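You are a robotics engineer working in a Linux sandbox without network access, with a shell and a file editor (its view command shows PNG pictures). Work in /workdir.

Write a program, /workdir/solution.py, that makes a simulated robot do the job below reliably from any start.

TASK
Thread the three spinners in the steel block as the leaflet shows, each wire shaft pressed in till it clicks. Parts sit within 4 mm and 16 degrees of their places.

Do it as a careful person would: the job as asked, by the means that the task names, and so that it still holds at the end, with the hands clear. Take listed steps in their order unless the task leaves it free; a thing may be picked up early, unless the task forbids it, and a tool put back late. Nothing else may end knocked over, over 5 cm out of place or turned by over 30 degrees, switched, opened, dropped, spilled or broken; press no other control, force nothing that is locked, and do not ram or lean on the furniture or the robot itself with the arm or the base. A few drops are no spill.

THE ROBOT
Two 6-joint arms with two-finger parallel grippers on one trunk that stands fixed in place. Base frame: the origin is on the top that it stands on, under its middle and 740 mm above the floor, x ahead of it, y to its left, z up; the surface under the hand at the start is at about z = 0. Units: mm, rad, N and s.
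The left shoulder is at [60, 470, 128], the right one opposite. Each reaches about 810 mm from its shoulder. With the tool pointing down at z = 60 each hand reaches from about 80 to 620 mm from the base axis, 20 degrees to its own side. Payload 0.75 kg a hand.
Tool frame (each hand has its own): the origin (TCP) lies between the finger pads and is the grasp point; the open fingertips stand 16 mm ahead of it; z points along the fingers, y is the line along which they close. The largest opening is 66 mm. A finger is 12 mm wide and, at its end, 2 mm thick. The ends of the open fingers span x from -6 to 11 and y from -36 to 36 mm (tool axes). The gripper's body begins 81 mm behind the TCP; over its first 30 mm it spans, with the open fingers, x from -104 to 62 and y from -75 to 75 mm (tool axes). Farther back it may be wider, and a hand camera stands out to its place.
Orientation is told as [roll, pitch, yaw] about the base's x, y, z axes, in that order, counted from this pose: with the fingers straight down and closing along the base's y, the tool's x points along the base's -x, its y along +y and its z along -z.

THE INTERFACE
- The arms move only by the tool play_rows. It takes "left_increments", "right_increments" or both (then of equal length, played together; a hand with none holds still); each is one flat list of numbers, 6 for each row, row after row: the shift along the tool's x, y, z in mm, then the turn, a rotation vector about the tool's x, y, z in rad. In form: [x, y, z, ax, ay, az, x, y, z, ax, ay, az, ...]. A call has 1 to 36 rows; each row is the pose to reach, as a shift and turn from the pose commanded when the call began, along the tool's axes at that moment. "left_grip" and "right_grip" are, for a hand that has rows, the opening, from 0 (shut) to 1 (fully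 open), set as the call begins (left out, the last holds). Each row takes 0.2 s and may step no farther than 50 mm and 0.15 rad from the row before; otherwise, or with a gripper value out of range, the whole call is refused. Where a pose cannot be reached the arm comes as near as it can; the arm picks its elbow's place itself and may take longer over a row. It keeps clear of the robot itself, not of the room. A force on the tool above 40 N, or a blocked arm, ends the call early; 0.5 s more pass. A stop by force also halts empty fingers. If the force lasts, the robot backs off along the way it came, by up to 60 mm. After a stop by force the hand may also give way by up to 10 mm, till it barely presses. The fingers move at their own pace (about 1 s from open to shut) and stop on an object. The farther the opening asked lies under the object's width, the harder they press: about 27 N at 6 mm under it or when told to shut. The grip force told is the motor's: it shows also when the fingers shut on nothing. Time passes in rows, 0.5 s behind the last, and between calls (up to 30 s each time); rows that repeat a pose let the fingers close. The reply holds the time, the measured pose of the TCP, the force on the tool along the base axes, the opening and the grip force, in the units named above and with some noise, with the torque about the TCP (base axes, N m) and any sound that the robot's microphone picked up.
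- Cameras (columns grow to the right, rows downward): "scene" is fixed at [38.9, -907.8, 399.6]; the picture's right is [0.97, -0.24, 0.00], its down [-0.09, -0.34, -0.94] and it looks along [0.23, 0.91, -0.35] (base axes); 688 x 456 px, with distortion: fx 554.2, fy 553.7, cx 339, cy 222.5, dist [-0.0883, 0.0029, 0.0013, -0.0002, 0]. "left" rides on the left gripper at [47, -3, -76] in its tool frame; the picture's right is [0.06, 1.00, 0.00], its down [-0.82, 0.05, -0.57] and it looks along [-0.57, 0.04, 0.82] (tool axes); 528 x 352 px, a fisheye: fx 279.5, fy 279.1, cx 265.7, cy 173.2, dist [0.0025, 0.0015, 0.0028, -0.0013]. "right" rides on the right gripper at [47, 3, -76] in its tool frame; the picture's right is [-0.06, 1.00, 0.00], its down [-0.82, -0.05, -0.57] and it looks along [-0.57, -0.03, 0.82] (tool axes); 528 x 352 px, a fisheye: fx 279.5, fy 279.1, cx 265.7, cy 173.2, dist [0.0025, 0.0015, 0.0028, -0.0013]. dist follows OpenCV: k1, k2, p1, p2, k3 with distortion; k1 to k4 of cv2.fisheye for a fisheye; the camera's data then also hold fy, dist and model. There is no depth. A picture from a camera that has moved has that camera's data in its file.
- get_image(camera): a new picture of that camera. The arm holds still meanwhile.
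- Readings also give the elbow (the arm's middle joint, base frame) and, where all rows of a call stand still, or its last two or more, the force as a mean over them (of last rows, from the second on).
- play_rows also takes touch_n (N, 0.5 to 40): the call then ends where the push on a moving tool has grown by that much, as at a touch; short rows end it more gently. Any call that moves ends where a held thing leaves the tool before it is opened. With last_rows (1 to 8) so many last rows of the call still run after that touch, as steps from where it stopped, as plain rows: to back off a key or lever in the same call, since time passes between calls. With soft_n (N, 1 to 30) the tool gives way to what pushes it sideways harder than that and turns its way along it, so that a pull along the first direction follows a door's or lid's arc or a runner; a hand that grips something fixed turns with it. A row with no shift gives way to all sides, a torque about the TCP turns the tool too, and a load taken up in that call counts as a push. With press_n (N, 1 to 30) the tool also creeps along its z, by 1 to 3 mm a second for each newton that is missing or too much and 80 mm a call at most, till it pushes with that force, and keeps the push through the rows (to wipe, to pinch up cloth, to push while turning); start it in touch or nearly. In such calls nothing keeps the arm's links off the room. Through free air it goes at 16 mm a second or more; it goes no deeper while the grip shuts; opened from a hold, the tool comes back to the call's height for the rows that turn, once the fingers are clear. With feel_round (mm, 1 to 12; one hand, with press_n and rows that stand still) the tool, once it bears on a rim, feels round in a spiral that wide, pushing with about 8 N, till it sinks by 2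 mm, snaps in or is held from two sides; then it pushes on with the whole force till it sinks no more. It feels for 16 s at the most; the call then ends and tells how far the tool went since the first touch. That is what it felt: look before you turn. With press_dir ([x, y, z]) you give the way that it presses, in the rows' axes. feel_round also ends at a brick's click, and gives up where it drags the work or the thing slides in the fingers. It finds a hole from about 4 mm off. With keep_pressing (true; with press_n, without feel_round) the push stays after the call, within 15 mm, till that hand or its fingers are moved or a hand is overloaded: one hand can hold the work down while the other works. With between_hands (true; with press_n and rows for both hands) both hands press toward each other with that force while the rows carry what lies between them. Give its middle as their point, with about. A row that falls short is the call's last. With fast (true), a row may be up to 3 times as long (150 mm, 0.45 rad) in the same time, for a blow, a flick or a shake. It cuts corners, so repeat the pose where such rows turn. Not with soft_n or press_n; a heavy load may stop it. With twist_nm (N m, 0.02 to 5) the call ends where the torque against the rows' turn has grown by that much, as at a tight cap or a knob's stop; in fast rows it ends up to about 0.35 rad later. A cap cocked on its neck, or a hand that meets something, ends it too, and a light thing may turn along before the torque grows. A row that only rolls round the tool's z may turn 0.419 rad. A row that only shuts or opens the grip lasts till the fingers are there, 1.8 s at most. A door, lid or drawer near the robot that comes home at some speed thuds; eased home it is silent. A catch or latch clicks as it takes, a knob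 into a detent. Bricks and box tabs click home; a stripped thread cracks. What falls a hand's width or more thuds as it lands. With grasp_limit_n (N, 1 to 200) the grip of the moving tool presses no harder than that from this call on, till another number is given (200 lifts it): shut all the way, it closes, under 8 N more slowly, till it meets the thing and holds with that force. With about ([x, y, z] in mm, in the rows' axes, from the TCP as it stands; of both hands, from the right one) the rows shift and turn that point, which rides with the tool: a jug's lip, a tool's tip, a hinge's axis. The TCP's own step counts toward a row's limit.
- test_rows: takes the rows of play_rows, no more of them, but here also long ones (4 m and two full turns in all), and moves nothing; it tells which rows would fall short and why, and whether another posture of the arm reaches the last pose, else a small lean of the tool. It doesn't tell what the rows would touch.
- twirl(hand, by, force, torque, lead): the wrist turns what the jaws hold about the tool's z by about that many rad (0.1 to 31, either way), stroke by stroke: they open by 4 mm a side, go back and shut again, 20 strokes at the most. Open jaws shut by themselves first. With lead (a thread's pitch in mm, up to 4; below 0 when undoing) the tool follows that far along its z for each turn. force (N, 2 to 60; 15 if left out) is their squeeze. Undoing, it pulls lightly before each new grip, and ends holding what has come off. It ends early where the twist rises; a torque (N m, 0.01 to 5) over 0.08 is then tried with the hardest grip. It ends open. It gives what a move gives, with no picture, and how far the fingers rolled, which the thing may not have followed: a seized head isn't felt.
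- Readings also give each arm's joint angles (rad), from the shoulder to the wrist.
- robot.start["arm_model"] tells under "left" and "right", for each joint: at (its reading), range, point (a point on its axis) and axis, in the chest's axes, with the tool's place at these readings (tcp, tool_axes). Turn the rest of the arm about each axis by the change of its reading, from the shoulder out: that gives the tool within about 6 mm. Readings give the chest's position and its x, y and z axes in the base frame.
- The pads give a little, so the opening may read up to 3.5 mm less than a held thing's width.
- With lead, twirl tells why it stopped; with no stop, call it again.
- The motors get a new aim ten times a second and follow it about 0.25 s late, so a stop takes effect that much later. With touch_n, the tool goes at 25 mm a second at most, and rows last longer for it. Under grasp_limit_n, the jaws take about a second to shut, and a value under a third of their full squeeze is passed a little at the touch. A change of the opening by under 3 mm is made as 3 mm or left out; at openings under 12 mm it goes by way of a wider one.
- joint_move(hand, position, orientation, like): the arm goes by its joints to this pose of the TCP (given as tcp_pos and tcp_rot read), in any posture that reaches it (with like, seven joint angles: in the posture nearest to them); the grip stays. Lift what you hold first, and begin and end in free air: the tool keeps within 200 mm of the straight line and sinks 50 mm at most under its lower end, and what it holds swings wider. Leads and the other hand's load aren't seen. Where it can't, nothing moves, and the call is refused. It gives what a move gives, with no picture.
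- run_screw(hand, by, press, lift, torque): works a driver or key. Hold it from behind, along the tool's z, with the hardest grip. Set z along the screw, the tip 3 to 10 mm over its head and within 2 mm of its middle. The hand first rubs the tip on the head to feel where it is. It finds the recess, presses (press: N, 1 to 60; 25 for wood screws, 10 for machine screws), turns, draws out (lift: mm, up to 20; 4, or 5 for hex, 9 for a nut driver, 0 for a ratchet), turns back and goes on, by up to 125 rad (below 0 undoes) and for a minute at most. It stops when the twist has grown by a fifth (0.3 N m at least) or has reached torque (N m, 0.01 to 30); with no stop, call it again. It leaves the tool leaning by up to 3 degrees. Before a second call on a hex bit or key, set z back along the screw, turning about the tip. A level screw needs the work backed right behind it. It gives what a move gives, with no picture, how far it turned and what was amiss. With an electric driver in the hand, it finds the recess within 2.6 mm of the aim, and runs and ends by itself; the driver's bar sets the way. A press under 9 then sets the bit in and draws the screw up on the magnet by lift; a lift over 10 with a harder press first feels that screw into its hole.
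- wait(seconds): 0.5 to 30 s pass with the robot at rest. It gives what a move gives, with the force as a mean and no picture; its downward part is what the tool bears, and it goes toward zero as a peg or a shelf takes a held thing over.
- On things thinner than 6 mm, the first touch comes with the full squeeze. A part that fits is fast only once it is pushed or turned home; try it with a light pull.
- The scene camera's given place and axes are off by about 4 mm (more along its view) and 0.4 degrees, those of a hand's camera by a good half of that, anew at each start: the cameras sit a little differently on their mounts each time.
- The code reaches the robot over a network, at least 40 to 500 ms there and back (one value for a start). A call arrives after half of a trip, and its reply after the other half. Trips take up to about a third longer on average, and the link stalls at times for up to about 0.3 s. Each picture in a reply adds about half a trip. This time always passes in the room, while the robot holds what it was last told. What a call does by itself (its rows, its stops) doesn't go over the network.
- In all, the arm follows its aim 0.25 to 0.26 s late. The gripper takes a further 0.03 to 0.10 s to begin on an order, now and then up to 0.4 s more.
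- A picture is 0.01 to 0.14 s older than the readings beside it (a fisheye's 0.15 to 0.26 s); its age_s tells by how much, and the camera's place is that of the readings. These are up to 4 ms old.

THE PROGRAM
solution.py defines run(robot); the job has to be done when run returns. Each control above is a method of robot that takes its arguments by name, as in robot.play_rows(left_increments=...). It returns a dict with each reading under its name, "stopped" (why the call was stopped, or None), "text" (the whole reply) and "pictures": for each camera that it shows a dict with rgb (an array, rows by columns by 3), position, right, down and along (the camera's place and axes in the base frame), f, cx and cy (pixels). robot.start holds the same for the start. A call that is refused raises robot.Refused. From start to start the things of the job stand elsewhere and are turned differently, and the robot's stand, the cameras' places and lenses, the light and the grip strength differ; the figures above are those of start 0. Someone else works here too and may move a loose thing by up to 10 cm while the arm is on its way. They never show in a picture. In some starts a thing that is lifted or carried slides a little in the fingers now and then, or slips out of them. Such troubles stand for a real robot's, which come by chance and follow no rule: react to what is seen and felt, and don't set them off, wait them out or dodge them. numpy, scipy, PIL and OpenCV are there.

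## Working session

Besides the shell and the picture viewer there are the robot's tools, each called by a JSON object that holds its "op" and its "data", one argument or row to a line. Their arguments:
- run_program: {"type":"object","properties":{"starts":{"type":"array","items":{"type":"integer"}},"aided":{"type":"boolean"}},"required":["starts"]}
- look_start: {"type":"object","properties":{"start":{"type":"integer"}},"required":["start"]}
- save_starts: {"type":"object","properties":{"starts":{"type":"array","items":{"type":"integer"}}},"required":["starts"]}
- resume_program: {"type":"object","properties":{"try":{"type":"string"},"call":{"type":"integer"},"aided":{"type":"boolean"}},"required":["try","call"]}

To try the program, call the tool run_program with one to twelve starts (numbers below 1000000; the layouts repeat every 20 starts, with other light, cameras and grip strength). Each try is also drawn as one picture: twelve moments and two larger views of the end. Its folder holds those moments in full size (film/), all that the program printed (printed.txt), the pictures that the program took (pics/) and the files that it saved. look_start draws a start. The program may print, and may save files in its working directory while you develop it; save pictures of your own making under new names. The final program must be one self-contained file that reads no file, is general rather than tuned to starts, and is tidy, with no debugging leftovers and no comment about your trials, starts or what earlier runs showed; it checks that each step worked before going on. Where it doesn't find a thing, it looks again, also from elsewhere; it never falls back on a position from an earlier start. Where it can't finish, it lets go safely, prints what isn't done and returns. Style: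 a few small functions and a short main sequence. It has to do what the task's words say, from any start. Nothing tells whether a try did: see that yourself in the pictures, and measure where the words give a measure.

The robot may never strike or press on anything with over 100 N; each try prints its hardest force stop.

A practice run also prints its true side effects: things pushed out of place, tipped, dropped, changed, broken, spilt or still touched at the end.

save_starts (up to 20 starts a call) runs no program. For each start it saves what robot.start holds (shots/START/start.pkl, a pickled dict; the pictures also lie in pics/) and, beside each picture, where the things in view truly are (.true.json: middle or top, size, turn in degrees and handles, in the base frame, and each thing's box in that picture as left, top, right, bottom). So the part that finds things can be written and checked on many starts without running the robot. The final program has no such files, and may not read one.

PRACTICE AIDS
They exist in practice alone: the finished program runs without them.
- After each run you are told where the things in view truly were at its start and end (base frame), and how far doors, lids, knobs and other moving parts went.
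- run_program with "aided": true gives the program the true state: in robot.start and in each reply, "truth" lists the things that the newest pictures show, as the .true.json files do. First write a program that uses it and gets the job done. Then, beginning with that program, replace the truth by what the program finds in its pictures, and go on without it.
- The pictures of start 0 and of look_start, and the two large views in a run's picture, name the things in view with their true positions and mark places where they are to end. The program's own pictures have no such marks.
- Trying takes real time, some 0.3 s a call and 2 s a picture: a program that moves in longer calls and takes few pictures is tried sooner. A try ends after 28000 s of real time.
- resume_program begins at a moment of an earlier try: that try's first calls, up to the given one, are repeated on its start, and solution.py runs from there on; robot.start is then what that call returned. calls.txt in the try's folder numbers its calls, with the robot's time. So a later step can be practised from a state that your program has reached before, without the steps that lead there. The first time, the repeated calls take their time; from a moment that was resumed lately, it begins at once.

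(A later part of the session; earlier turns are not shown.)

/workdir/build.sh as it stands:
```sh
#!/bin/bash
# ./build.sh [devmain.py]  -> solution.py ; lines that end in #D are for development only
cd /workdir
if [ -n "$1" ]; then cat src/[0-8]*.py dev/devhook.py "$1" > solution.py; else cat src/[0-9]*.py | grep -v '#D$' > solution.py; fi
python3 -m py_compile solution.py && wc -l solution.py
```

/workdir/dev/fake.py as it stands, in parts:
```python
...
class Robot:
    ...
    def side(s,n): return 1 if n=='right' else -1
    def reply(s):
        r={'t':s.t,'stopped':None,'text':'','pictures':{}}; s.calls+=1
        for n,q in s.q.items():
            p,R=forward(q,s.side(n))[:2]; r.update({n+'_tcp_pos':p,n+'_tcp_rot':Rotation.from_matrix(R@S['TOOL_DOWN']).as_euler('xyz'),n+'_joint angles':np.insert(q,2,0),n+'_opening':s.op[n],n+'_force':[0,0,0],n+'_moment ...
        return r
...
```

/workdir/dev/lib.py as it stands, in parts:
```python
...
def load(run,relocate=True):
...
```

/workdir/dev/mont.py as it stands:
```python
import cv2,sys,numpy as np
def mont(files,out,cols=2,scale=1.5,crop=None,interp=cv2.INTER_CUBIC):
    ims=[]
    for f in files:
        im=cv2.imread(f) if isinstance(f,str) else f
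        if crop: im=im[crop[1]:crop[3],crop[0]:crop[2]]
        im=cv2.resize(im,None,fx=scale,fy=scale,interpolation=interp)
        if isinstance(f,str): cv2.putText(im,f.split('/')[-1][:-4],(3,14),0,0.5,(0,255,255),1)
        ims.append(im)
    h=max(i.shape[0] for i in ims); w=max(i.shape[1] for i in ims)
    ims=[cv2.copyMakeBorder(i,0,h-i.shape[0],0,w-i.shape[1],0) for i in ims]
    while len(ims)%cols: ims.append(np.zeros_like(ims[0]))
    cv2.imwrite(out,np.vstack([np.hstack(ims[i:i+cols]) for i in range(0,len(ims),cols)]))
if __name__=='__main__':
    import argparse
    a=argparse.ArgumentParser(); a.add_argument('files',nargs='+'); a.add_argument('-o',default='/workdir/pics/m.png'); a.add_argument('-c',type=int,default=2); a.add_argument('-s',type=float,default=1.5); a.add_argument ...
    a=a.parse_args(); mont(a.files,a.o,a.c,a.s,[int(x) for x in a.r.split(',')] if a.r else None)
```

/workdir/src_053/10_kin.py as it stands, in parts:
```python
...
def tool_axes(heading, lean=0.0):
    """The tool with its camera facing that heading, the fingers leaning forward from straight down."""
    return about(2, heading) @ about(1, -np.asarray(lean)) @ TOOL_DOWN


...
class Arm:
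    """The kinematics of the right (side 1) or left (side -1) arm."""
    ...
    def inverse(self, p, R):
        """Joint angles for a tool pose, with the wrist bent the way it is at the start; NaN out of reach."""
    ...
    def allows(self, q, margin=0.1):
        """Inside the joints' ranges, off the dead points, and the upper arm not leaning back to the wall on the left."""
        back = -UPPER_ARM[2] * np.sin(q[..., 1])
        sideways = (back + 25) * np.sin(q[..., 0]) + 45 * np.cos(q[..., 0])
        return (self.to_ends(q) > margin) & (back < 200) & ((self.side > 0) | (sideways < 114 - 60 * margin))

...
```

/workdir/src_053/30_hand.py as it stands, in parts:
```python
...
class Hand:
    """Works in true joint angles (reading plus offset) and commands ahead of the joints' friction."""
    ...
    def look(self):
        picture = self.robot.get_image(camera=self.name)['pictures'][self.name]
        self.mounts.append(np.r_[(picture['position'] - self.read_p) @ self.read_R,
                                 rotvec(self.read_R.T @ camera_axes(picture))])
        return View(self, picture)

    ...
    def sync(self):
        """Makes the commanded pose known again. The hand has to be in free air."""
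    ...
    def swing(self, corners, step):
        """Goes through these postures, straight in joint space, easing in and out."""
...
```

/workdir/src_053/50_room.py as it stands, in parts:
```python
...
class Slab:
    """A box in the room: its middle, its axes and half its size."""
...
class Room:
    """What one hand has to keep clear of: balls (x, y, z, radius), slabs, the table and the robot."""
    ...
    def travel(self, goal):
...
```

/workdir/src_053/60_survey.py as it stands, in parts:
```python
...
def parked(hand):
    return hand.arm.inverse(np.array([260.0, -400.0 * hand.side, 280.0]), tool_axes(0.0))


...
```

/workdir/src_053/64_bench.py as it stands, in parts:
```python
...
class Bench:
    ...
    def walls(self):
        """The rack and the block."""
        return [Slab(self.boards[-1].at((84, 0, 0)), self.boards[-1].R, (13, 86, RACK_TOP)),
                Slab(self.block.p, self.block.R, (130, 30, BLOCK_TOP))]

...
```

```bash
cd /workdir && head -12 runs/047_start198/log.txt | cut -c1-200; cat dev/t77.py; sed -n 1,60p dev/lib.py; awk '$0 ~ /t=|[0-9]/' runs/047_start198/calls.txt | sed -n 1,40p | cut -c1-160
```

```text
   71    >> the left upper arm leant on something, up to 22 N
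   74    >> the left upper arm leant on something, up to 21 N
  138 ready: misfit 0.28 506 19
  138 ===== orange steel wire cpu 28 calls 62
  138  plan left steel wire at [425.5 306.6  33.1] tilt 1 cost 1.9 w8 op20 lean 45 slant 45 pad [ 8.0 16.0]
  176   sharpen steel wire score 0.24 match 0.46 moved [-0.6 -1.7  0.7] turned 0.5 tilt 0.1 low 30.8 #0
  176   replanned left steel wire at [424.7 304.8  33.9] tilt 0 cost 2.0 w8 op20 lean 45 slant 45 pad [ 8.0 16.0]
  189   shut 6.5 off [-0.6 -0.2 -0.1] [ 0.1  0.1 -0.0]
  189   in hand y 0.2 #1
  191    lift 5.0 [0.3 0.1 0.7]
  194    lift 10.0 [ 0.6 -0.3  0.9]
  196    lift 15.0 [ 0.7 -0.5  0.9]
from lib import *
def show(run,t0,t1):
    D=load2(run); print('##',run)
    for l in D['log']:
        if t0<=l['t']<=t1:
            h=D['H'][l['side']]; q=l['q']+h.errors[:6]; p,R=h.arm.forward(q)[:2]; pa=h.arm.forward(l['aim']+h.errors[:6])[0]
            print('%.1f'%l['t'],l['side'],'p',p.round(1),'aim-p',(pa-p).round(1),'F',l['F'][:3].round(0),'M',l['F'][3:].round(1),'q',np.degrees(q).round(0),'op',l['op'])
np.set_printoptions(precision=1,suppress=True,linewidth=220)
for a in sys.argv[1:]:
    r,t0,t1=a.split(':'); show(r,float(t0),float(t1))
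import sys,glob,pickle,json,time
for f in sorted(glob.glob('/workdir/src/[0-8]*.py')): exec(compile(open(f).read(),f,'exec'),globals())
np.set_printoptions(precision=2,suppress=True,linewidth=220,sign=' ')
sys.path.insert(0,'/workdir/dev')
from mont import mont
def virt(v,X,mm,px=300,up=UP,img=None):
    """virtual pinhole crop centred on X, mm wide at X"""
    d=np.linalg.norm(X-v.p); z=(X-v.p)/d; x=np.cross(z,up)
    if np.linalg.norm(x)<0.15: x=v.R[:,0]-z*(v.R[:,0]@z)
    x=unit(x); y=np.cross(z,x)
    g=(np.arange(px)-(px-1)/2)*mm/px; G=X+g[None,:,None]*x+g[:,None,None]*y
    u=v.pixels(G).astype(np.float32)
    im=cv2.remap(v.rgb if img is None else img,u[...,0],u[...,1],cv2.INTER_CUBIC)[...,::-1].copy()
    def pr(P):
        r=np.asarray(P,float)-v.p; r=r*(d/(r@z))[...,None]+v.p-X
        return np.stack([r@x,r@y],-1)*px/mm+(px-1)/2
    return im,pr
def ortho(v,centre,mm,res,z,yaw=0):
    g=(np.arange(int(mm/res))-(int(mm/res)-1)/2)*res; R=about(2,yaw)
    G=np.r_[centre[:2],z]-g[:,None,None]*R[:,0]-g[None,:,None]*R[:,1]
    u=v.pixels(G).astype(np.float32); return cv2.remap(v.rgb,u[...,0],u[...,1],cv2.INTER_CUBIC)[...,::-1].copy()
class FakeHand:
    def __init__(s,side,pic): s.side=side; s.arm=Arm(side); s.as_read=Arm(side); s.lens=Lens(pic); s.errors=np.zeros(12); s.mounts=[]; s.name='right' if side>0 else 'left'
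    def mount(s):
        m=np.mean(s.mounts,0); R=turn(m[3:]); return m[:3]+R@s.errors[6:9],R@turn(s.errors[9:])
def load_old(run,errors=None):
    P=pickle.load(open(run+'/D.pkl','rb'))[0]; H={}; V=[]
    for p in P:
        s=1 if p['side']=='right' else -1
        h=H.setdefault(s,FakeHand(s,p['pic'])); h.q=p['q0']; h.opening=p['opening']
        h.mounts.append(np.r_[p['R'].T@(p['pic']['position']-p['p']),rotvec(p['R'].T@camera_axes(p['pic']))])
        v=View(h,p['pic']); v.tag=p['tag']; v.truth=p['truth']; V.append(v)
    if errors is not None:
        H[-1].errors,H[1].errors=np.array(errors[0]),np.array(errors[1])
    for v in V: v.locate()
    return V,H
PIC0=dict(f=279.5,fy=279.1,cx=265.7,cy=173.2,dist=[0.0025,0.0015,0.0028,-0.0013])
def load(run,relocate=True):
    D=pickle.load(open(f'/workdir/runs/{run}/D.pkl','rb')); H={}; V=[]
    for s in D['errors']: H[s]=FakeHand(s,PIC0); H[s].errors=D['errors'][s]; H[s].mounts=D['mounts'][s]; H[s].arm.__dict__.update(D.get('arms',{}).get(s,{}))
    for d in D['shots']:
        v=View.__new__(View); v.__dict__.update(d); v.hand=H[d['side']]; v.lens=v.hand.lens; v.even=v.clear=None
        if relocate: v.locate()
        V.append(v)
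    for s in H:
        H[s].grey=D['grey'][s] if 'grey' in D else table_grey([v for v in V if v.hand.side==s and v.tag=='survey']) if V[0].tag=='survey' else np.array({-1:[111.,107,101],1:[122.,120,115]}[s])
    return V,H,D
def draw(v,fs,X=None,mm=80,px=260,label=None):
    if not isinstance(fs,(list,tuple)): fs=[fs]
    im,pr=virt(v,fs[0].middle if X is None else X,mm,px,img=v.balanced())
    for f in fs:
        sp,nr,w=outline(f.shape,((v.p-f.p)@f.R)[None])
        for u,ww in zip(pr(f.at(sp[0])),w[0]):
            if ww>0 and abs(u).max()<5000: cv2.circle(im,(int(u[0]*16),int(u[1]*16)),12,(255,255,0),-1,cv2.LINE_AA,4)
    if label: cv2.putText(im,label,(2,11),0,0.4,(0,255,255),1)
    return im
def seeing(V,X,n=8,margin=3):
    c=[v for v in V if np.isinf(v.to_fingers(unit(X-v.p)[None],margin))[0] and (abs(v.pixels(X)-[264,176])<[250,162]).all()]
    return sorted(c,key=lambda v:np.linalg.norm(v.p-X))[:n]
def vray(v,X,mm,px,uv,up=UP):
1 0.9 s joint_move
2 2.0 s joint_move
3 6.1 s play_rows
4 9.2 s play_rows
5 13.3 s play_rows
6 13.7 s get_image
7 17.5 s play_rows
8 17.8 s get_image
9 21.3 s play_rows
10 21.7 s get_image
11 26.2 s play_rows
12 26.5 s get_image
13 29.4 s play_rows
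14 29.7 s get_image
15 33.0 s play_rows
16 33.4 s get_image
17 37.1 s play_rows
18 37.5 s get_image
19 41.8 s play_rows
20 42.1 s get_image
21 46.2 s play_rows
22 46.5 s get_image
23 50.2 s play_rows
24 50.6 s get_image
25 57.4 s play_rows
26 57.8 s get_image
27 62.3 s play_rows
28 62.6 s get_image
29 66.1 s play_rows
30 66.5 s get_image
31 71.2 s play_rows
32 71.7 s get_image
33 74.1 s play_rows
34 78.2 s play_rows
35 78.5 s get_image
36 82.4 s play_rows
37 82.7 s get_image
38 86.5 s play_rows
39 87.0 s get_image
40 91.6 s play_rows
```

```bash
cd /workdir/dev && export OPENBLAS_NUM_THREADS=1 && python3 t77.py 047_start198:55:80; cat > t96.py <<'E'
from lib import *
import os
np.set_printoptions(precision=1,suppress=True,linewidth=220)
for run in sorted(os.listdir('/workdir/runs')):
    if run[:3] in ('034','041','042','047') and os.path.exists(f'/workdir/runs/{run}/D.pkl'):
        D=pickle.load(open(f'/workdir/runs/{run}/D.pkl','rb')); e=D['last']['hands'][-1]['errors']
        q=np.array([l['q'] for l in D['log'] if l['side']<0])+e[:6]; t=np.array([l['t'] for l in D['log'] if l['side']<0])
        back=-300*np.sin(q[:,1]); side=(back+25)*np.sin(q[:,0])+45*np.cos(q[:,0])
        s=t<140
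        print(run,'err',np.degrees(e[:3]),'survey max %.0f at t=%.0f'%(side[s].max(),t[s][side[s].argmax()]),np.degrees(q[s][side[s].argmax()][:3]),'later max %.0f'%side[~s].max(),np.degrees(q[~s][side[~s].argmax()][:3]))
E
python3 t96.py
```

```text
## 047_start198
57.4 -1 p [ 301.3  433.   243.8] aim-p [-1.7  0.1  4.4] F [ 9. -1.  4.] M [ 0.2 -0.2  0.1] q [ -8. -32. 120.  21.  78. -68.] op 66.0
62.3 -1 p [ 434.7  319.   236.7] aim-p [-0.3  0.7  4.8] F [-12.   2.  -6.] M [ 0.  -0.3  0.1] q [  17.   12.   74.    9.   98. -121.] op 66.0
66.1 -1 p [ 456.9  367.9  238.9] aim-p [-3.4  0.5 13.1] F [14. -4.  6.] M [ 0.   0.3  0.1] q [ 23.   9.  79. -17.  91. -78.] op 66.0
71.2 -1 p [ 234.2  406.1  240.1] aim-p [-3.2  0.6  4.6] F [12. -2.  5.] M [ 0.1 -0.1 -0. ] q [ 21. -32. 117.  -1.  95.  12.] op 66.0
74.1 -1 p [ 273.1  395.7  283.1] aim-p [ 1.7 -1.6  3.6] F [-6.  2. -8.] M [-0.2 -0.3 -0. ] q [ 21. -27. 106.  -3.  96.  21.] op 66.0
78.2 1 p [306.3 -63.8 239.6] aim-p [-0.1  3.   5.2] F [ -8. -15.  -7.] M [-0.3  0.2  0. ] q [59. 13. 72. -0. 80. -4.] op 66.0
034_start122 err [ 0.8  0.1 -0.4] survey max 108 at t=65 [ 20.4 -33.  116.8] later max 111 [ 57.1 -15.1 144.7]
034_start124 err [ 0.7 -0.1 -0.2] survey max 107 at t=60 [ 19.9 -33.6 117.5] later max 110 [ 37.3 -18.8 107.1]Traceback (most recent call last):
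  File "/workdir/dev/t96.py", line 10, in <module>
    print(run,'err',np.degrees(e[:3]),'survey max %.0f at t=%.0f'%(side[s].max(),t[s][side[s].argmax()]),np.degrees(q[s][side[s].argmax()][:3]),'later max %.0f'%side[~s].max(),np.degrees(q[~s][side[~s].argmax()][:3]))
                                                                                                                                                                 ~~~~~~~~~~~~^^
    return umr_maximum(a, axis, None, out, keepdims, initial, where)
ValueError: zero-size array to reduction operation maximum which has no identity
```

```bash
cd /workdir/dev && export OPENBLAS_NUM_THREADS=1 && sed -i 's/        s=t<140/        s=t<140\n        if s.all(): continue/' t96.py && python3 t96.py
```

```text
034_start122 err [ 0.8  0.1 -0.4] survey max 108 at t=65 [ 20.4 -33.  116.8] later max 111 [ 57.1 -15.1 144.7]
034_start124 err [ 0.7 -0.1 -0.2] survey max 107 at t=60 [ 19.9 -33.6 117.5] later max 110 [ 37.3 -18.8 107.1]
034_start130 err [-1.9  0.2 -0.2] survey max 100 at t=62 [ 17.6 -33.  117.3] later max 108 [ 37.1 -18.3 106.7]
034_start132 err [-0.2  0.2 -0.2] survey max 105 at t=62 [ 19.2 -33.2 117.2] later max 115 [ 53.  -16.4 138.7]
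034_start134 err [ 1.4  0.3 -0.1] survey max 108 at t=65 [ 20.6 -33.  117.4] later max 99 [ 21.1 -26.2 105. ]
034_start135 err [ 0.9  0.3  0.1] survey max 108 at t=60 [ 20.4 -33.  117.6] later max 110 [ 37.2 -18.9 107. ]
034_start136 err [ 1.1  0.1 -0.5] survey max 110 at t=65 [ 21.  -33.2 117.2] later max 117 [ 67.  -16.  138.5]
034_start138 err [ 2.   0.6 -0.4] survey max 109 at t=71 [ 21.5 -31.8 116.8] later max 104 [ 19.  -32.7 117.6]
034_start139 err [-0.4 -0.   0.6] survey max 103 at t=66 [ 18.5 -33.5 118.5] later max 106 [ 36.5 -17.8 106.1]
041_start140 err [-0.1 -0.1 -0.4] survey max 105 at t=60 [ 19.2 -33.4 117. ] later max 118 [ 59.5 -16.7 120.4]
041_start144 err [ 0.8 -0.1 -0.2] survey max 107 at t=73 [ 20.  -33.4 117.3] later max 107 [ 20.1 -33.  117.3]
041_start145 err [ 0.9 -0.   0.2] survey max 108 at t=59 [ 20.  -33.6 117.9] later max 111 [ 43.8 -17.3 140.7]
041_start146 err [ 1.1  0.2 -0.7] survey max 108 at t=76 [ 20.4 -33.1 116.9] later max 107 [ 19.8 -33.3 117.4]
041_start147 err [-1.3 -0.   0. ] survey max 101 at t=60 [ 18.2 -32.7 117.1] later max 109 [ 37.4 -18.5 106.4]
041_start149 err [ 0.4  0.1  0.2] survey max 107 at t=70 [ 20.  -33.2 117.8] later max 103 [ 18.8 -32.6 117.1]
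041_start150 err [-2.  0. -0.] survey max 99 at t=74 [ 17.2 -33.3 117.7] later max 112 [ 54.7 -15.6 144.9]
041_start152 err [-0.2  0.2 -0.2] survey max 106 at t=69 [ 19.5 -33.3 117.7] later max 118 [ 52.7 -17.2 138.5]
041_start155 err [ 0.9  0.3 -0. ] survey max 108 at t=61 [ 20.5 -33.  117.6] later max 107 [ 79.3 -14.6 123.1]
041_start159 err [-0.3 -0.1  0.6] survey max 104 at t=63 [ 19.  -33.2 118. ] later max 115 [ 71.7 -15.6 129.2]
042_start161 err [ 1.6 -0.2 -0.1] survey max 111 at t=62 [ 21.  -33.7 117.5] later max 97 [ 19.2 -28.2 106.1]
042_start162 err [ 0.8  0.  -0.3] survey max 107 at t=61 [ 20.  -33.2 117.3] later max 108 [ 64.2 -14.1 144.5]
042_start163 err [ 1.   0.3 -0.2] survey max 109 at t=63 [ 20.6 -33.3 117.5] later max 99 [ 19.6 -28.4 106.2]
042_start166 err [ 1.1  0.2 -0.7] survey max 109 at t=65 [ 20.6 -33.1 117.2] later max 99 [ 19.9 -28.  106. ]
042_start167 err [-1.3  0.  -0. ] survey max 102 at t=64 [ 18.2 -33.1 117.5] later max 109 [ 51.1 -15.3 122.4]
042_start168 err [ 1.  -0.1  0. ] survey max 108 at t=64 [ 20.4 -33.4 117.6] later max 106 [ 19.5 -33.2 117.9]
042_start169 err [ 0.4  0.1  0.2] survey max 106 at t=67 [ 19.6 -33.1 117.7] later max 108 [ 37.2 -18.2 106.6]
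042_start170 err [-1.9  0.1 -0.1] survey max 100 at t=68 [ 17.6 -32.8 116.8] later max 97 [ 18.8 -28.8 106.6]
042_start171 err [ 0.1 -0.1 -0.3] survey max 106 at t=70 [ 19.6 -33.6 117.3] later max 110 [ 34.9 -20.  152.1]
042_start172 err [-0.2  0.1 -0.1] survey max 105 at t=62 [ 19.1 -33.2 117.7] later max 110 [ 73.6 -14.8 141.4]
042_start174 err [ 1.4  0.3 -0.1] survey max 109 at t=62 [ 20.8 -32.9 117.3] later max 102 [ 18.6 -32.5 117. ]
047_start185 err [ 1.  -0.   0.3] survey max 108 at t=65 [ 20.3 -33.5 118.1] later max 113 [ 56.1 -15.6 126.9]
047_start186 err [ 1.2  0.1 -0.6] survey max 109 at t=60 [ 20.5 -33.2 117.1] later max 99 [ 19.2 -29.1 106.4]
047_start188 err [ 1.  -0.  -0.1] survey max 108 at t=63 [ 20.3 -33.  117.3] later max 100 [ 20.1 -28.5 105.7]
047_start189 err [ 0.4  0.1  0.1] survey max 107 at t=65 [ 19.9 -33.3 117.6] later max 105 [ 19.3 -32.8 117.6]
047_start191 err [ 0.2 -0.2 -0.3] survey max 107 at t=75 [ 19.6 -33.6 117.4] later max 110 [ 37.9 -18.6 106.4]
047_start192 err [-0.3  0.1 -0.1] survey max 105 at t=61 [ 19.4 -33.1 117.4] later max 108 [ 66.3 -14.1 103.4]
047_start193 err [ 0.1  0.3  0.3] survey max 106 at t=61 [ 19.8 -32.7 117.6] later max 102 [ 18.9 -32.1 117. ]
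047_start197 err [ 0.6  0.  -0.1] survey max 107 at t=63 [ 19.9 -33.3 117.8] later max 106 [ 19.5 -33.5 117.7]
047_start198 err [ 2.   0.6 -0.3] survey max 109 at t=71 [ 21.2 -32.2 117.5] later max 107 [ 31.  -20.9 110. ]
047_start199 err [-0.4 -0.2  0.7] survey max 104 at t=66 [ 18.8 -33.4 118.1] later max 96 [ 19.4 -27.  106. ]
```

```bash
cd /workdir && ls runs/047_start198/film shots/18 shots/18/pics; cat runs/047_start198/printed.txt | tail -5; grep -H 'leant\|lean' runs/0[34]*/printed.txt | head; python3 - <<'E'
import cv2,numpy as np
ims=[cv2.imread(f'/workdir/shots/{n}/pics/000_scene.png') for n in (18,0,9,12)]
cv2.imwrite('/workdir/pics/s18.png',np.vstack([np.hstack(ims[:2]),np.hstack(ims[2:])]))
E
```

```text
runs/047_start198/film:
00_0s.png
01_57s.png
02_166s.png
03_266s.png
04_419s.png
05_643s.png
06_983s.png
07_1212s.png
08_1497s.png
09_1843s.png
10_2518s.png
11_2793s.png

shots/18:
pics
start.pkl

shots/18/pics:
000_left.json
000_left.png
000_left.true.json
000_right.json
000_right.png
000_right.true.json
000_scene.json
000_scene.png
000_scene.true.json
Trouble: the purple skirt is not where it was
The three spinners are threaded.
```

View /workdir/pics/s18.png

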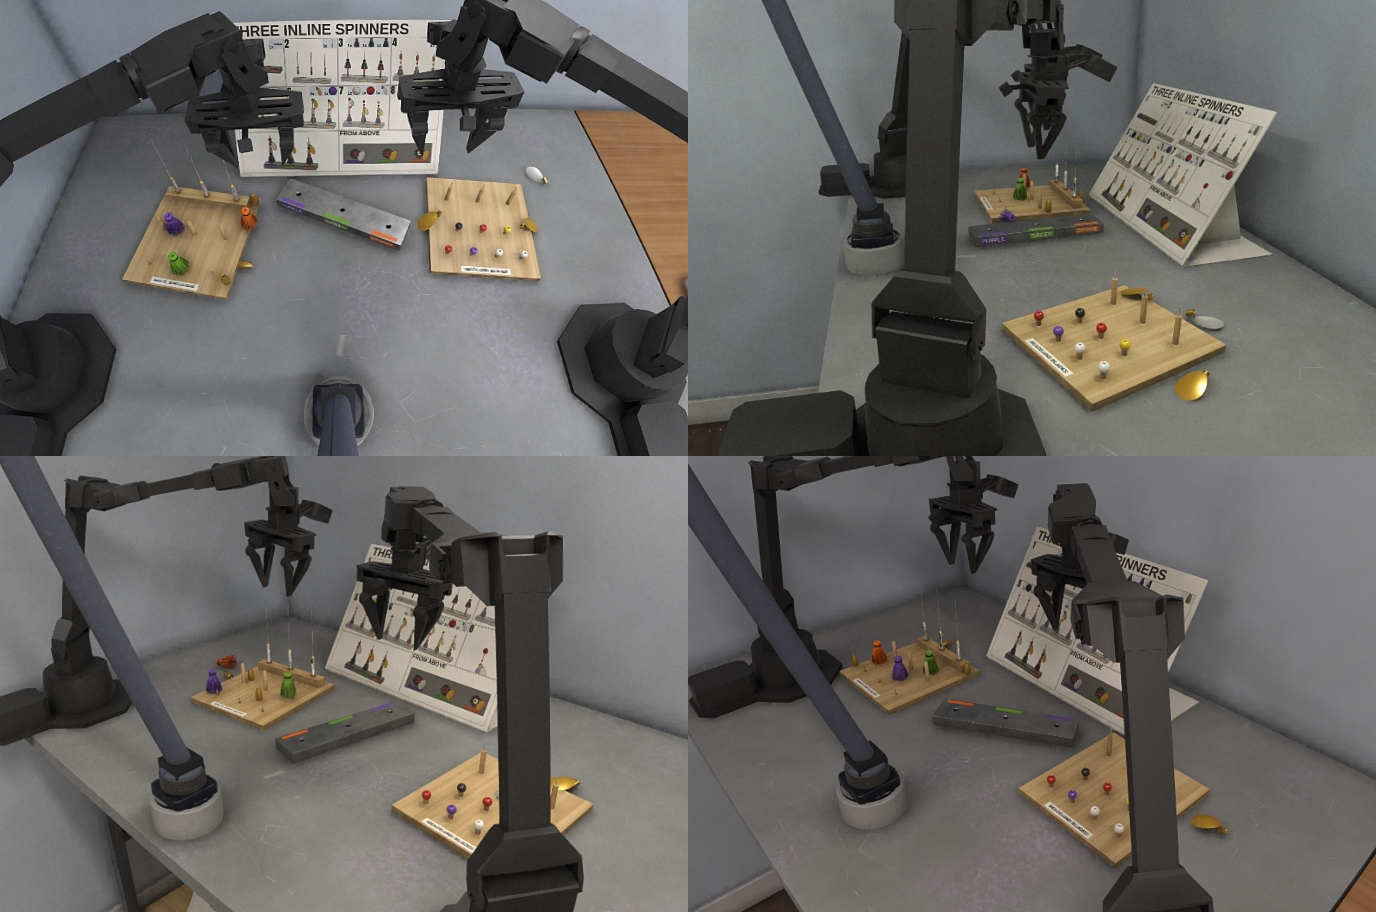

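```bash
cd /workdir && cat shots/18/pics/000_scene.json | head -c 700; echo; cat > dev/t97.py <<'E'
import cv2,numpy as np,json
rows=[]
for n in range(20):
    J=json.load(open(f'/workdir/shots/{n}/pics/000_scene.json')); im=cv2.imread(f'/workdir/shots/{n}/pics/000_scene.png')
    J=J.get('camera',J) if isinstance(J.get('camera'),dict) else J
    R=np.array([J['right'],J['down'],J['along']]); p=np.array(J['position'])
    K=np.array([[J['f'],0,J['cx']],[0,J.get('fy',J['f']),J['cy']],[0,0,1]])
    X,Y=np.meshgrid(np.arange(-200,900,2.0),np.arange(720,470,-2.0))
    P=(np.stack([X,Y,0*X],-1)-p)@R.T
    u=cv2.projectPoints(P.reshape(-1,3),np.zeros(3),np.zeros(3),K,np.array(J['dist'],float))[0].reshape(X.shape+(2,)).astype(np.float32)
    u[(P[...,2]<50)|(np.hypot(P[...,0],P[...,1])>1.1*P[...,2])]=-5
    o=cv2.remap(im,u,None,cv2.INTER_LINEAR); o=np.clip((o.astype(float)-40)*2,0,255).astype(np.uint8)
    for y in (560,600,640): o[(720-y)//2,::6]=(0,255,255)
    o[::5,100]=(0,255,255)
    cv2.putText(o,str(n),(2,14),0,0.5,(0,255,0),1); rows.append(o)
rows.append(0*o)
cv2.imwrite('/workdir/pics/walls.png',np.vstack([np.hstack(rows[k:k+3]) for k in range(0,21,3)]))
E
python3 dev/t97.py
```

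```text
{"position": [-88.2, -1.0, 655.4], "right": [-0.0144, -0.9999, 0.0], "down": [-0.8284, 0.0119, -0.5601], "along": [0.56, -0.008, -0.8284], "f": 398.9, "cx": 339.0, "cy": 222.5, "fy": 398.6, "dist": [-0.0883, 0.0029, 0.0013, -0.0002, 0], "model": "radial", "age_s": 0.045}
```

View /workdir/pics/walls.png

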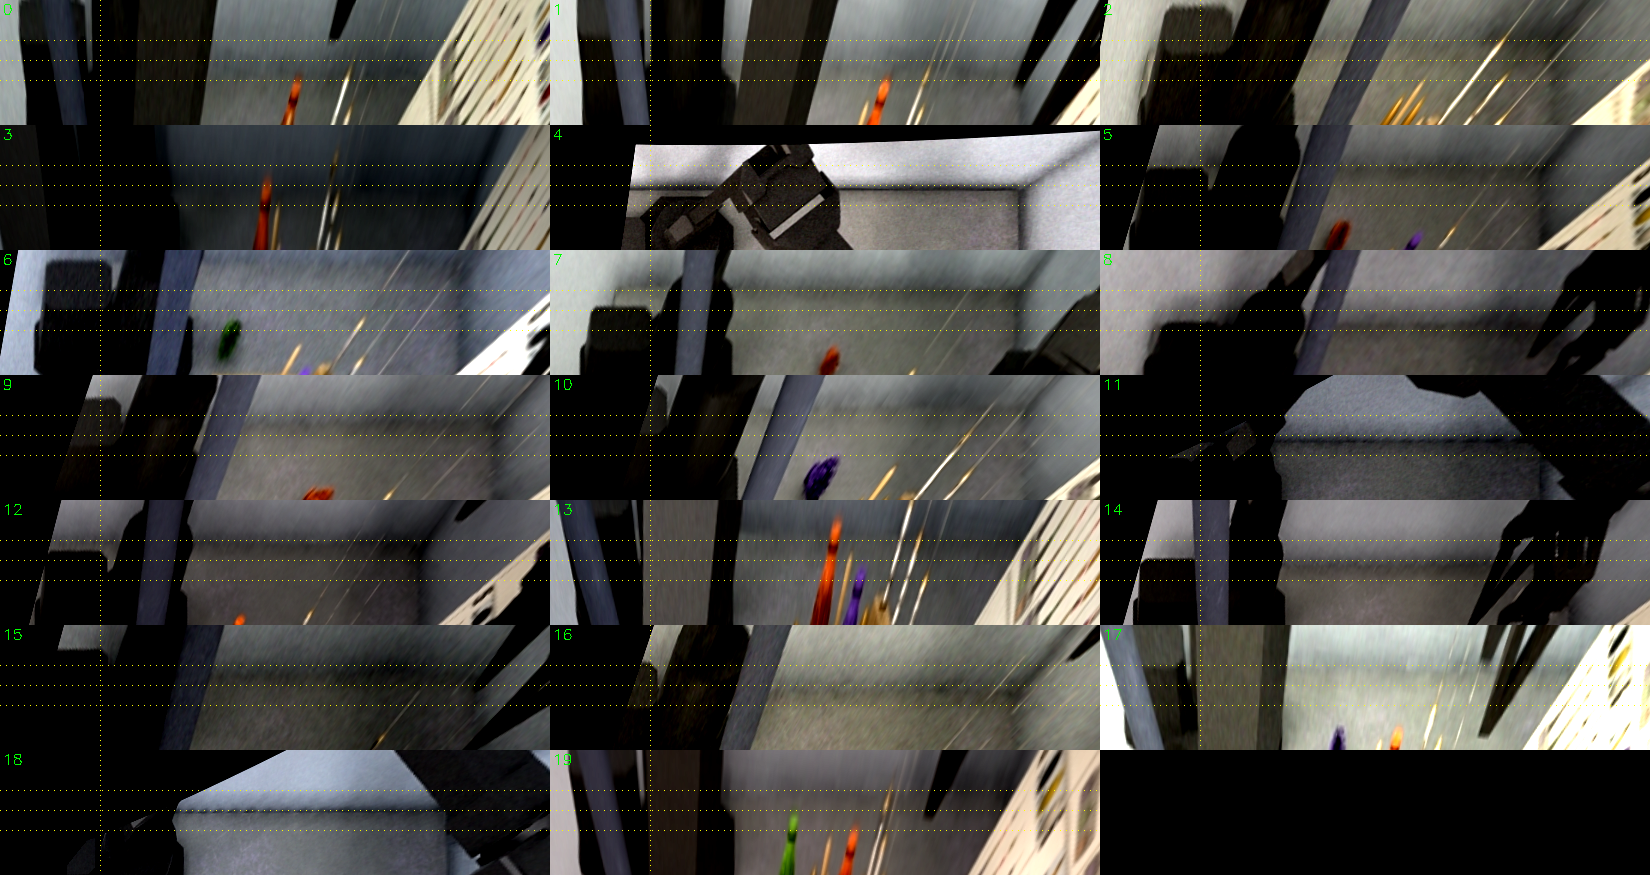

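View /workdir/runs/047_start198/film.png

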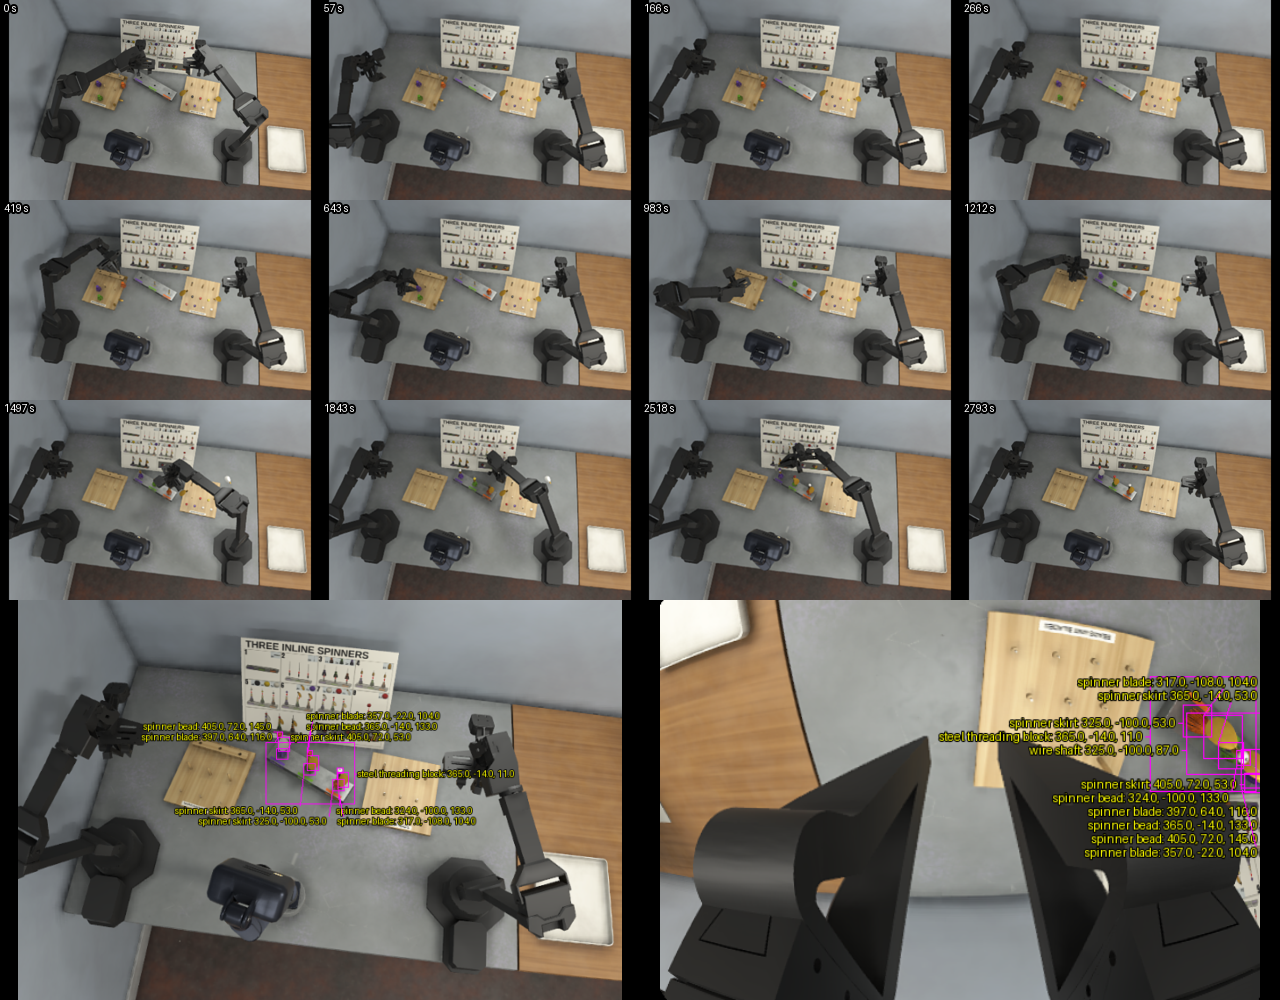

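```bash
cd /workdir && grep -c '>>' runs/034_start138/log.txt; grep -h '>>' runs/034_start138/log.txt | head -5 | cut -c1-200;  cat shots/18/pics/000_scene.true.json | python3 -c "
import json,sys
J=json.load(sys.stdin)
for t in (J if isinstance(J,list) else J.get('things',J)): print(str(t)[:200])" | head -40
```

```text
3
  234    >> heard: snap
  342    >> heard: snap
  458    >> heard: snap
{'name': 'steel threading block', 'centre': [365.0, -14.0, 11.0], 'size': [260.0, 60.0, 22.0], 'yaw': -115.0, 'tilt': 0, 'foot_top_z': [0.0, 22.0], 'box': [276, 179, 411, 250]}
{'name': 'spinner skirt', 'centre': [332.0, 307.0, 36.0], 'size': [32.0, 32.0, 48.0], 'yaw': -66.0, 'tilt': 0, 'foot_top_z': [12.0, 60.0], 'box': [164, 212, 185, 236]}
{'name': 'brass bullet weight', 'centre': [219.0, 193.0, 25.0], 'size': [14.0, 14.0, 26.0], 'yaw': -171.0, 'tilt': 0, 'foot_top_z': [12.0, 38.0], 'box': [220, 273, 231, 286]}
{'name': 'spinner bead', 'centre': [256.0, -342.0, 26.0], 'size': [13.0, 13.0, 12.0], 'yaw': -96.0, 'tilt': 0, 'foot_top_z': [20.0, 32.0], 'box': [520, 250, 528, 258]}
{'name': 'spinner bead', 'centre': [266.0, -250.0, 26.0], 'size': [13.0, 13.0, 12.0], 'yaw': -96.0, 'tilt': 0, 'foot_top_z': [20.0, 32.0], 'box': [470, 247, 478, 255]}
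{'name': 'spinner blade', 'centre': [460.0, -438.0, 8.0], 'size': [32.0, 33.0, 44.0], 'yaw': 120.0, 'tilt': 120, 'foot_top_z': [-17.0, 33.0], 'box': [525, 166, 548, 184]}
{'name': 'spinner bead', 'centre': [315.0, -279.0, 26.0], 'size': [13.0, 13.0, 12.0], 'yaw': -96.0, 'tilt': 0, 'foot_top_z': [20.0, 32.0], 'box': [480, 224, 487, 232]}
{'name': 'spinner skirt', 'centre': [248.0, 281.0, 36.0], 'size': [32.0, 32.0, 48.0], 'yaw': -14.0, 'tilt': 0, 'foot_top_z': [12.0, 60.0], 'box': [168, 252, 190, 276]}
{'name': 'brass bullet weight', 'centre': [256.0, 165.0, 7.0], 'size': [14.0, 14.0, 26.0], 'yaw': -11.0, 'tilt': 90, 'foot_top_z': [-2.0, 15.0], 'box': [238, 261, 253, 269]}
{'name': 'spinner bead', 'centre': [311.0, -324.0, 26.0], 'size': [13.0, 13.0, 12.0], 'yaw': -96.0, 'tilt': 0, 'foot_top_z': [20.0, 32.0], 'box': [504, 225, 511, 234]}
{'name': 'spinner blade', 'centre': [327.0, -375.0, 12.0], 'size': [32.0, 33.0, 44.0], 'yaw': -166.0, 'tilt': 31, 'foot_top_z': [-18.0, 41.0], 'box': [519, 217, 538, 233]}
{'name': 'spinner bead', 'centre': [271.0, -204.0, 26.0], 'size': [13.0, 13.0, 12.0], 'yaw': -96.0, 'tilt': 0, 'foot_top_z': [20.0, 32.0], 'box': [445, 245, 452, 253]}
{'name': 'spinner skirt', 'centre': [341.0, 165.0, 36.0], 'size': [32.0, 32.0, 48.0], 'yaw': -26.0, 'tilt': 0, 'foot_top_z': [12.0, 60.0], 'box': [240, 207, 258, 232]}
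{'name': 'brass bullet weight', 'centre': [391.0, 157.0, 25.0], 'size': [14.0, 14.0, 26.0], 'yaw': -158.0, 'tilt': 0, 'foot_top_z': [12.0, 38.0], 'box': [251, 194, 260, 206]}
{'name': 'spinner bead', 'centre': [320.0, -233.0, 26.0], 'size': [13.0, 13.0, 12.0], 'yaw': -96.0, 'tilt': 0, 'foot_top_z': [20.0, 32.0], 'box': [455, 223, 463, 230]}
{'name': 'spinner blade', 'centre': [345.0, -184.0, 12.0], 'size': [32.0, 33.0, 44.0], 'yaw': 24.0, 'tilt': 33, 'foot_top_z': [-18.0, 42.0], 'box': [417, 209, 442, 231]}
```

```bash
cd /workdir && cat > dev/m18.py <<'E'
def run(robot):
    left, right = hands = Hand(robot, 'left'), Hand(robot, 'right')
    for h in hands: h.sync()
    slabs = [Slab((300, 0, 0), np.eye(3), (300, 600, 180))]
    for h, o in (hands, hands[::-1]): Room(h, o, slabs=slabs).travel(parked(h))
    Room(right, left, slabs=slabs).travel(right.arm.inverse(np.array([270., -60, 380]), tool_axes(np.radians(115), np.radians(100))))
    right.look()
    for lift, waists in ((-32, range(12, 36, 2)), (-17, range(36, 80, 4)), (-24, range(22, 50, 2))):
        for waist in waists:
            left.swing([np.radians([waist, lift, 85 - lift, 0, 85, 0])], 12)
            if 'leant' in left.reply['text']:
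                q = left.q; back = -300 * np.sin(q[1])
                print('lean at', np.degrees(q[:2]).round(1), 'sideways %.0f' % ((back + 25) * np.sin(q[0]) + 45 * np.cos(q[0])), [l for l in left.reply['text'].splitlines() if 'leant' in l])
                right.look()
                break
        else: print('free', lift, waist)
        left.swing([np.radians([10, lift, 85 - lift, 0, 85, 0])], 20)
E
./build.sh dev/m18.py; cat dev/fake.py | head -40; cd dev; python3 - <<'E'
from lib import *
a=Arm(1); q=a.inverse(np.array([270., -60, 380]), tool_axes(np.radians(115), np.radians(100))); print(np.degrees(q), a.allows(q))
for h in (90,100,110):
  for l in (70,85,100):
    q=a.inverse(np.array([250., -30, 380]), tool_axes(np.radians(h), np.radians(l))); print(h,l,np.degrees(q), a.allows(q))
E
```

```text
2327 solution.py
"""kinematic dry run: python3 fake.py [run call]"""
import sys,pickle,numpy as np,os
from scipy.spatial.transform import Rotation
S={}; exec(compile(open('/workdir/solution.py').read(),'solution.py','exec'),S)
turn=S['turn']; forward=lambda q,s:S['Arm'](s).forward(q); inverse=lambda p,R,s,b:S['Arm'](s).inverse(p,R)
class Robot:
    Refused=ValueError
    def __init__(s,q=None,t=0):
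        s.q=q or {'left':np.array([0.906,0.295,1.204,0.003,1.651,0.902]),'right':np.array([1.047,0.216,1.319,-0.002,1.618,1.045])}; s.op={'left':66,'right':66}; s.t=t; s.calls=0; s.pics=0
        s.start=s.reply(); s.start['pictures']={n:s.pic(n) for n in s.q}
    def side(s,n): return 1 if n=='right' else -1
    def reply(s):
        r={'t':s.t,'stopped':None,'text':'','pictures':{}}; s.calls+=1
        for n,q in s.q.items():
            p,R=forward(q,s.side(n))[:2]; r.update({n+'_tcp_pos':p,n+'_tcp_rot':Rotation.from_matrix(R@S['TOOL_DOWN']).as_euler('xyz'),n+'_joint angles':np.insert(q,2,0),n+'_opening':s.op[n],n+'_force':[0,0,0],n+'_moment':[0,0,0],n+'_gripper_force':0})
        return r
    def pic(s,n):
        p,R=forward(s.q[n],s.side(n))[:2]; C=R@turn([-0.48,-0.48,1.5])
        return dict(rgb=np.zeros((352,528,3),np.uint8),position=p+R@[47,0,-76],right=C[:,0],down=C[:,1],along=C[:,2],f=279.5,fy=279.1,cx=265.7,cy=173.2,dist=[0.0025,0.0015,0.0028,-0.0013])
    def get_image(s,camera): s.pics+=1; return {'pictures':{camera:s.pic(camera)}}
    def wait(s,seconds): s.t+=seconds; return s.reply()
    def joint_move(s,hand,position,orientation,like): s.q[hand]=np.delete(like,2); return s.reply()
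    def play_rows(s,**k):
        for n in s.q:
            if n+'_increments' in k:
                p,R=forward(s.q[n],s.side(n))[:2]; rows=np.reshape(k[n+'_increments'],(-1,6)); s.t+=0.5+0.2*len(rows); assert len(rows)<=36
                for r in rows:
                    c=[inverse(p+R@r[:3],R@turn(r[3:]),s.side(n),b) for b in (1,-1)]; c=[s.q[n]+S['wrap'](x-s.q[n]) for x in c]; s.q[n]=min(c,key=lambda x:abs(x-s.q[n]).sum())
                    assert np.isfinite(s.q[n]).all()
                if n+'_grip' in k: s.op[n]=66*k[n+'_grip']
        return s.reply()
if __name__=='__main__':
    os.chdir('/tmp'); q=None; t=0
    if len(sys.argv)>1:
        t=float(sys.argv[2]); D=pickle.load(open(f'/workdir/runs/{sys.argv[1]}/D.pkl','rb')); q={n:[l for l in D['log'] if l['side']==sd and l['t']<=t+0.05][-1]['aim'] for n,sd in (('left',-1),('right',1))}
    r=Robot(q,t); S['run'](r); print('calls',r.calls,'pics',r.pics,'t',r.t)
[  38.32    4.57  100.3   103.27   79.94 -107.21] True
90 70 [ 53.01  -8.28  95.45  56.19  42.88 -62.02] True
90 85 [ 51.74  -9.61 106.58  90.78  38.09 -94.92] True
90 100 [  52.01   -7.22  114.25  122.98   46.27 -125.46] True
100 70 [ 48.89  -3.98  90.75  62.87  55.26 -71.02] True
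100 85 [ 47.37  -5.   101.64  88.79  52.36 -94.53] True
100 100 [  47.68   -2.79  109.3   113.42   58.14 -116.7 ] True
110 70 [ 46.04   1.34  84.49  66.27  67.26 -76.32] True
110 85 [ 44.43   0.55  95.19  87.13  65.25 -94.02] True
110 100 [  44.75    2.52  102.9   107.21   69.43 -110.77] True
```

```bash
cd /workdir && sed -i 's/np.radians(115), np.radians(100)/np.radians(118), np.radians(68)/' dev/m18.py && ./build.sh dev/m18.py && cd dev && python3 fake.py
```

```text
2327 solution.py
free -32 34
free -17 76
free -24 48
calls 46 pics 1 t 92.10000000000002
```

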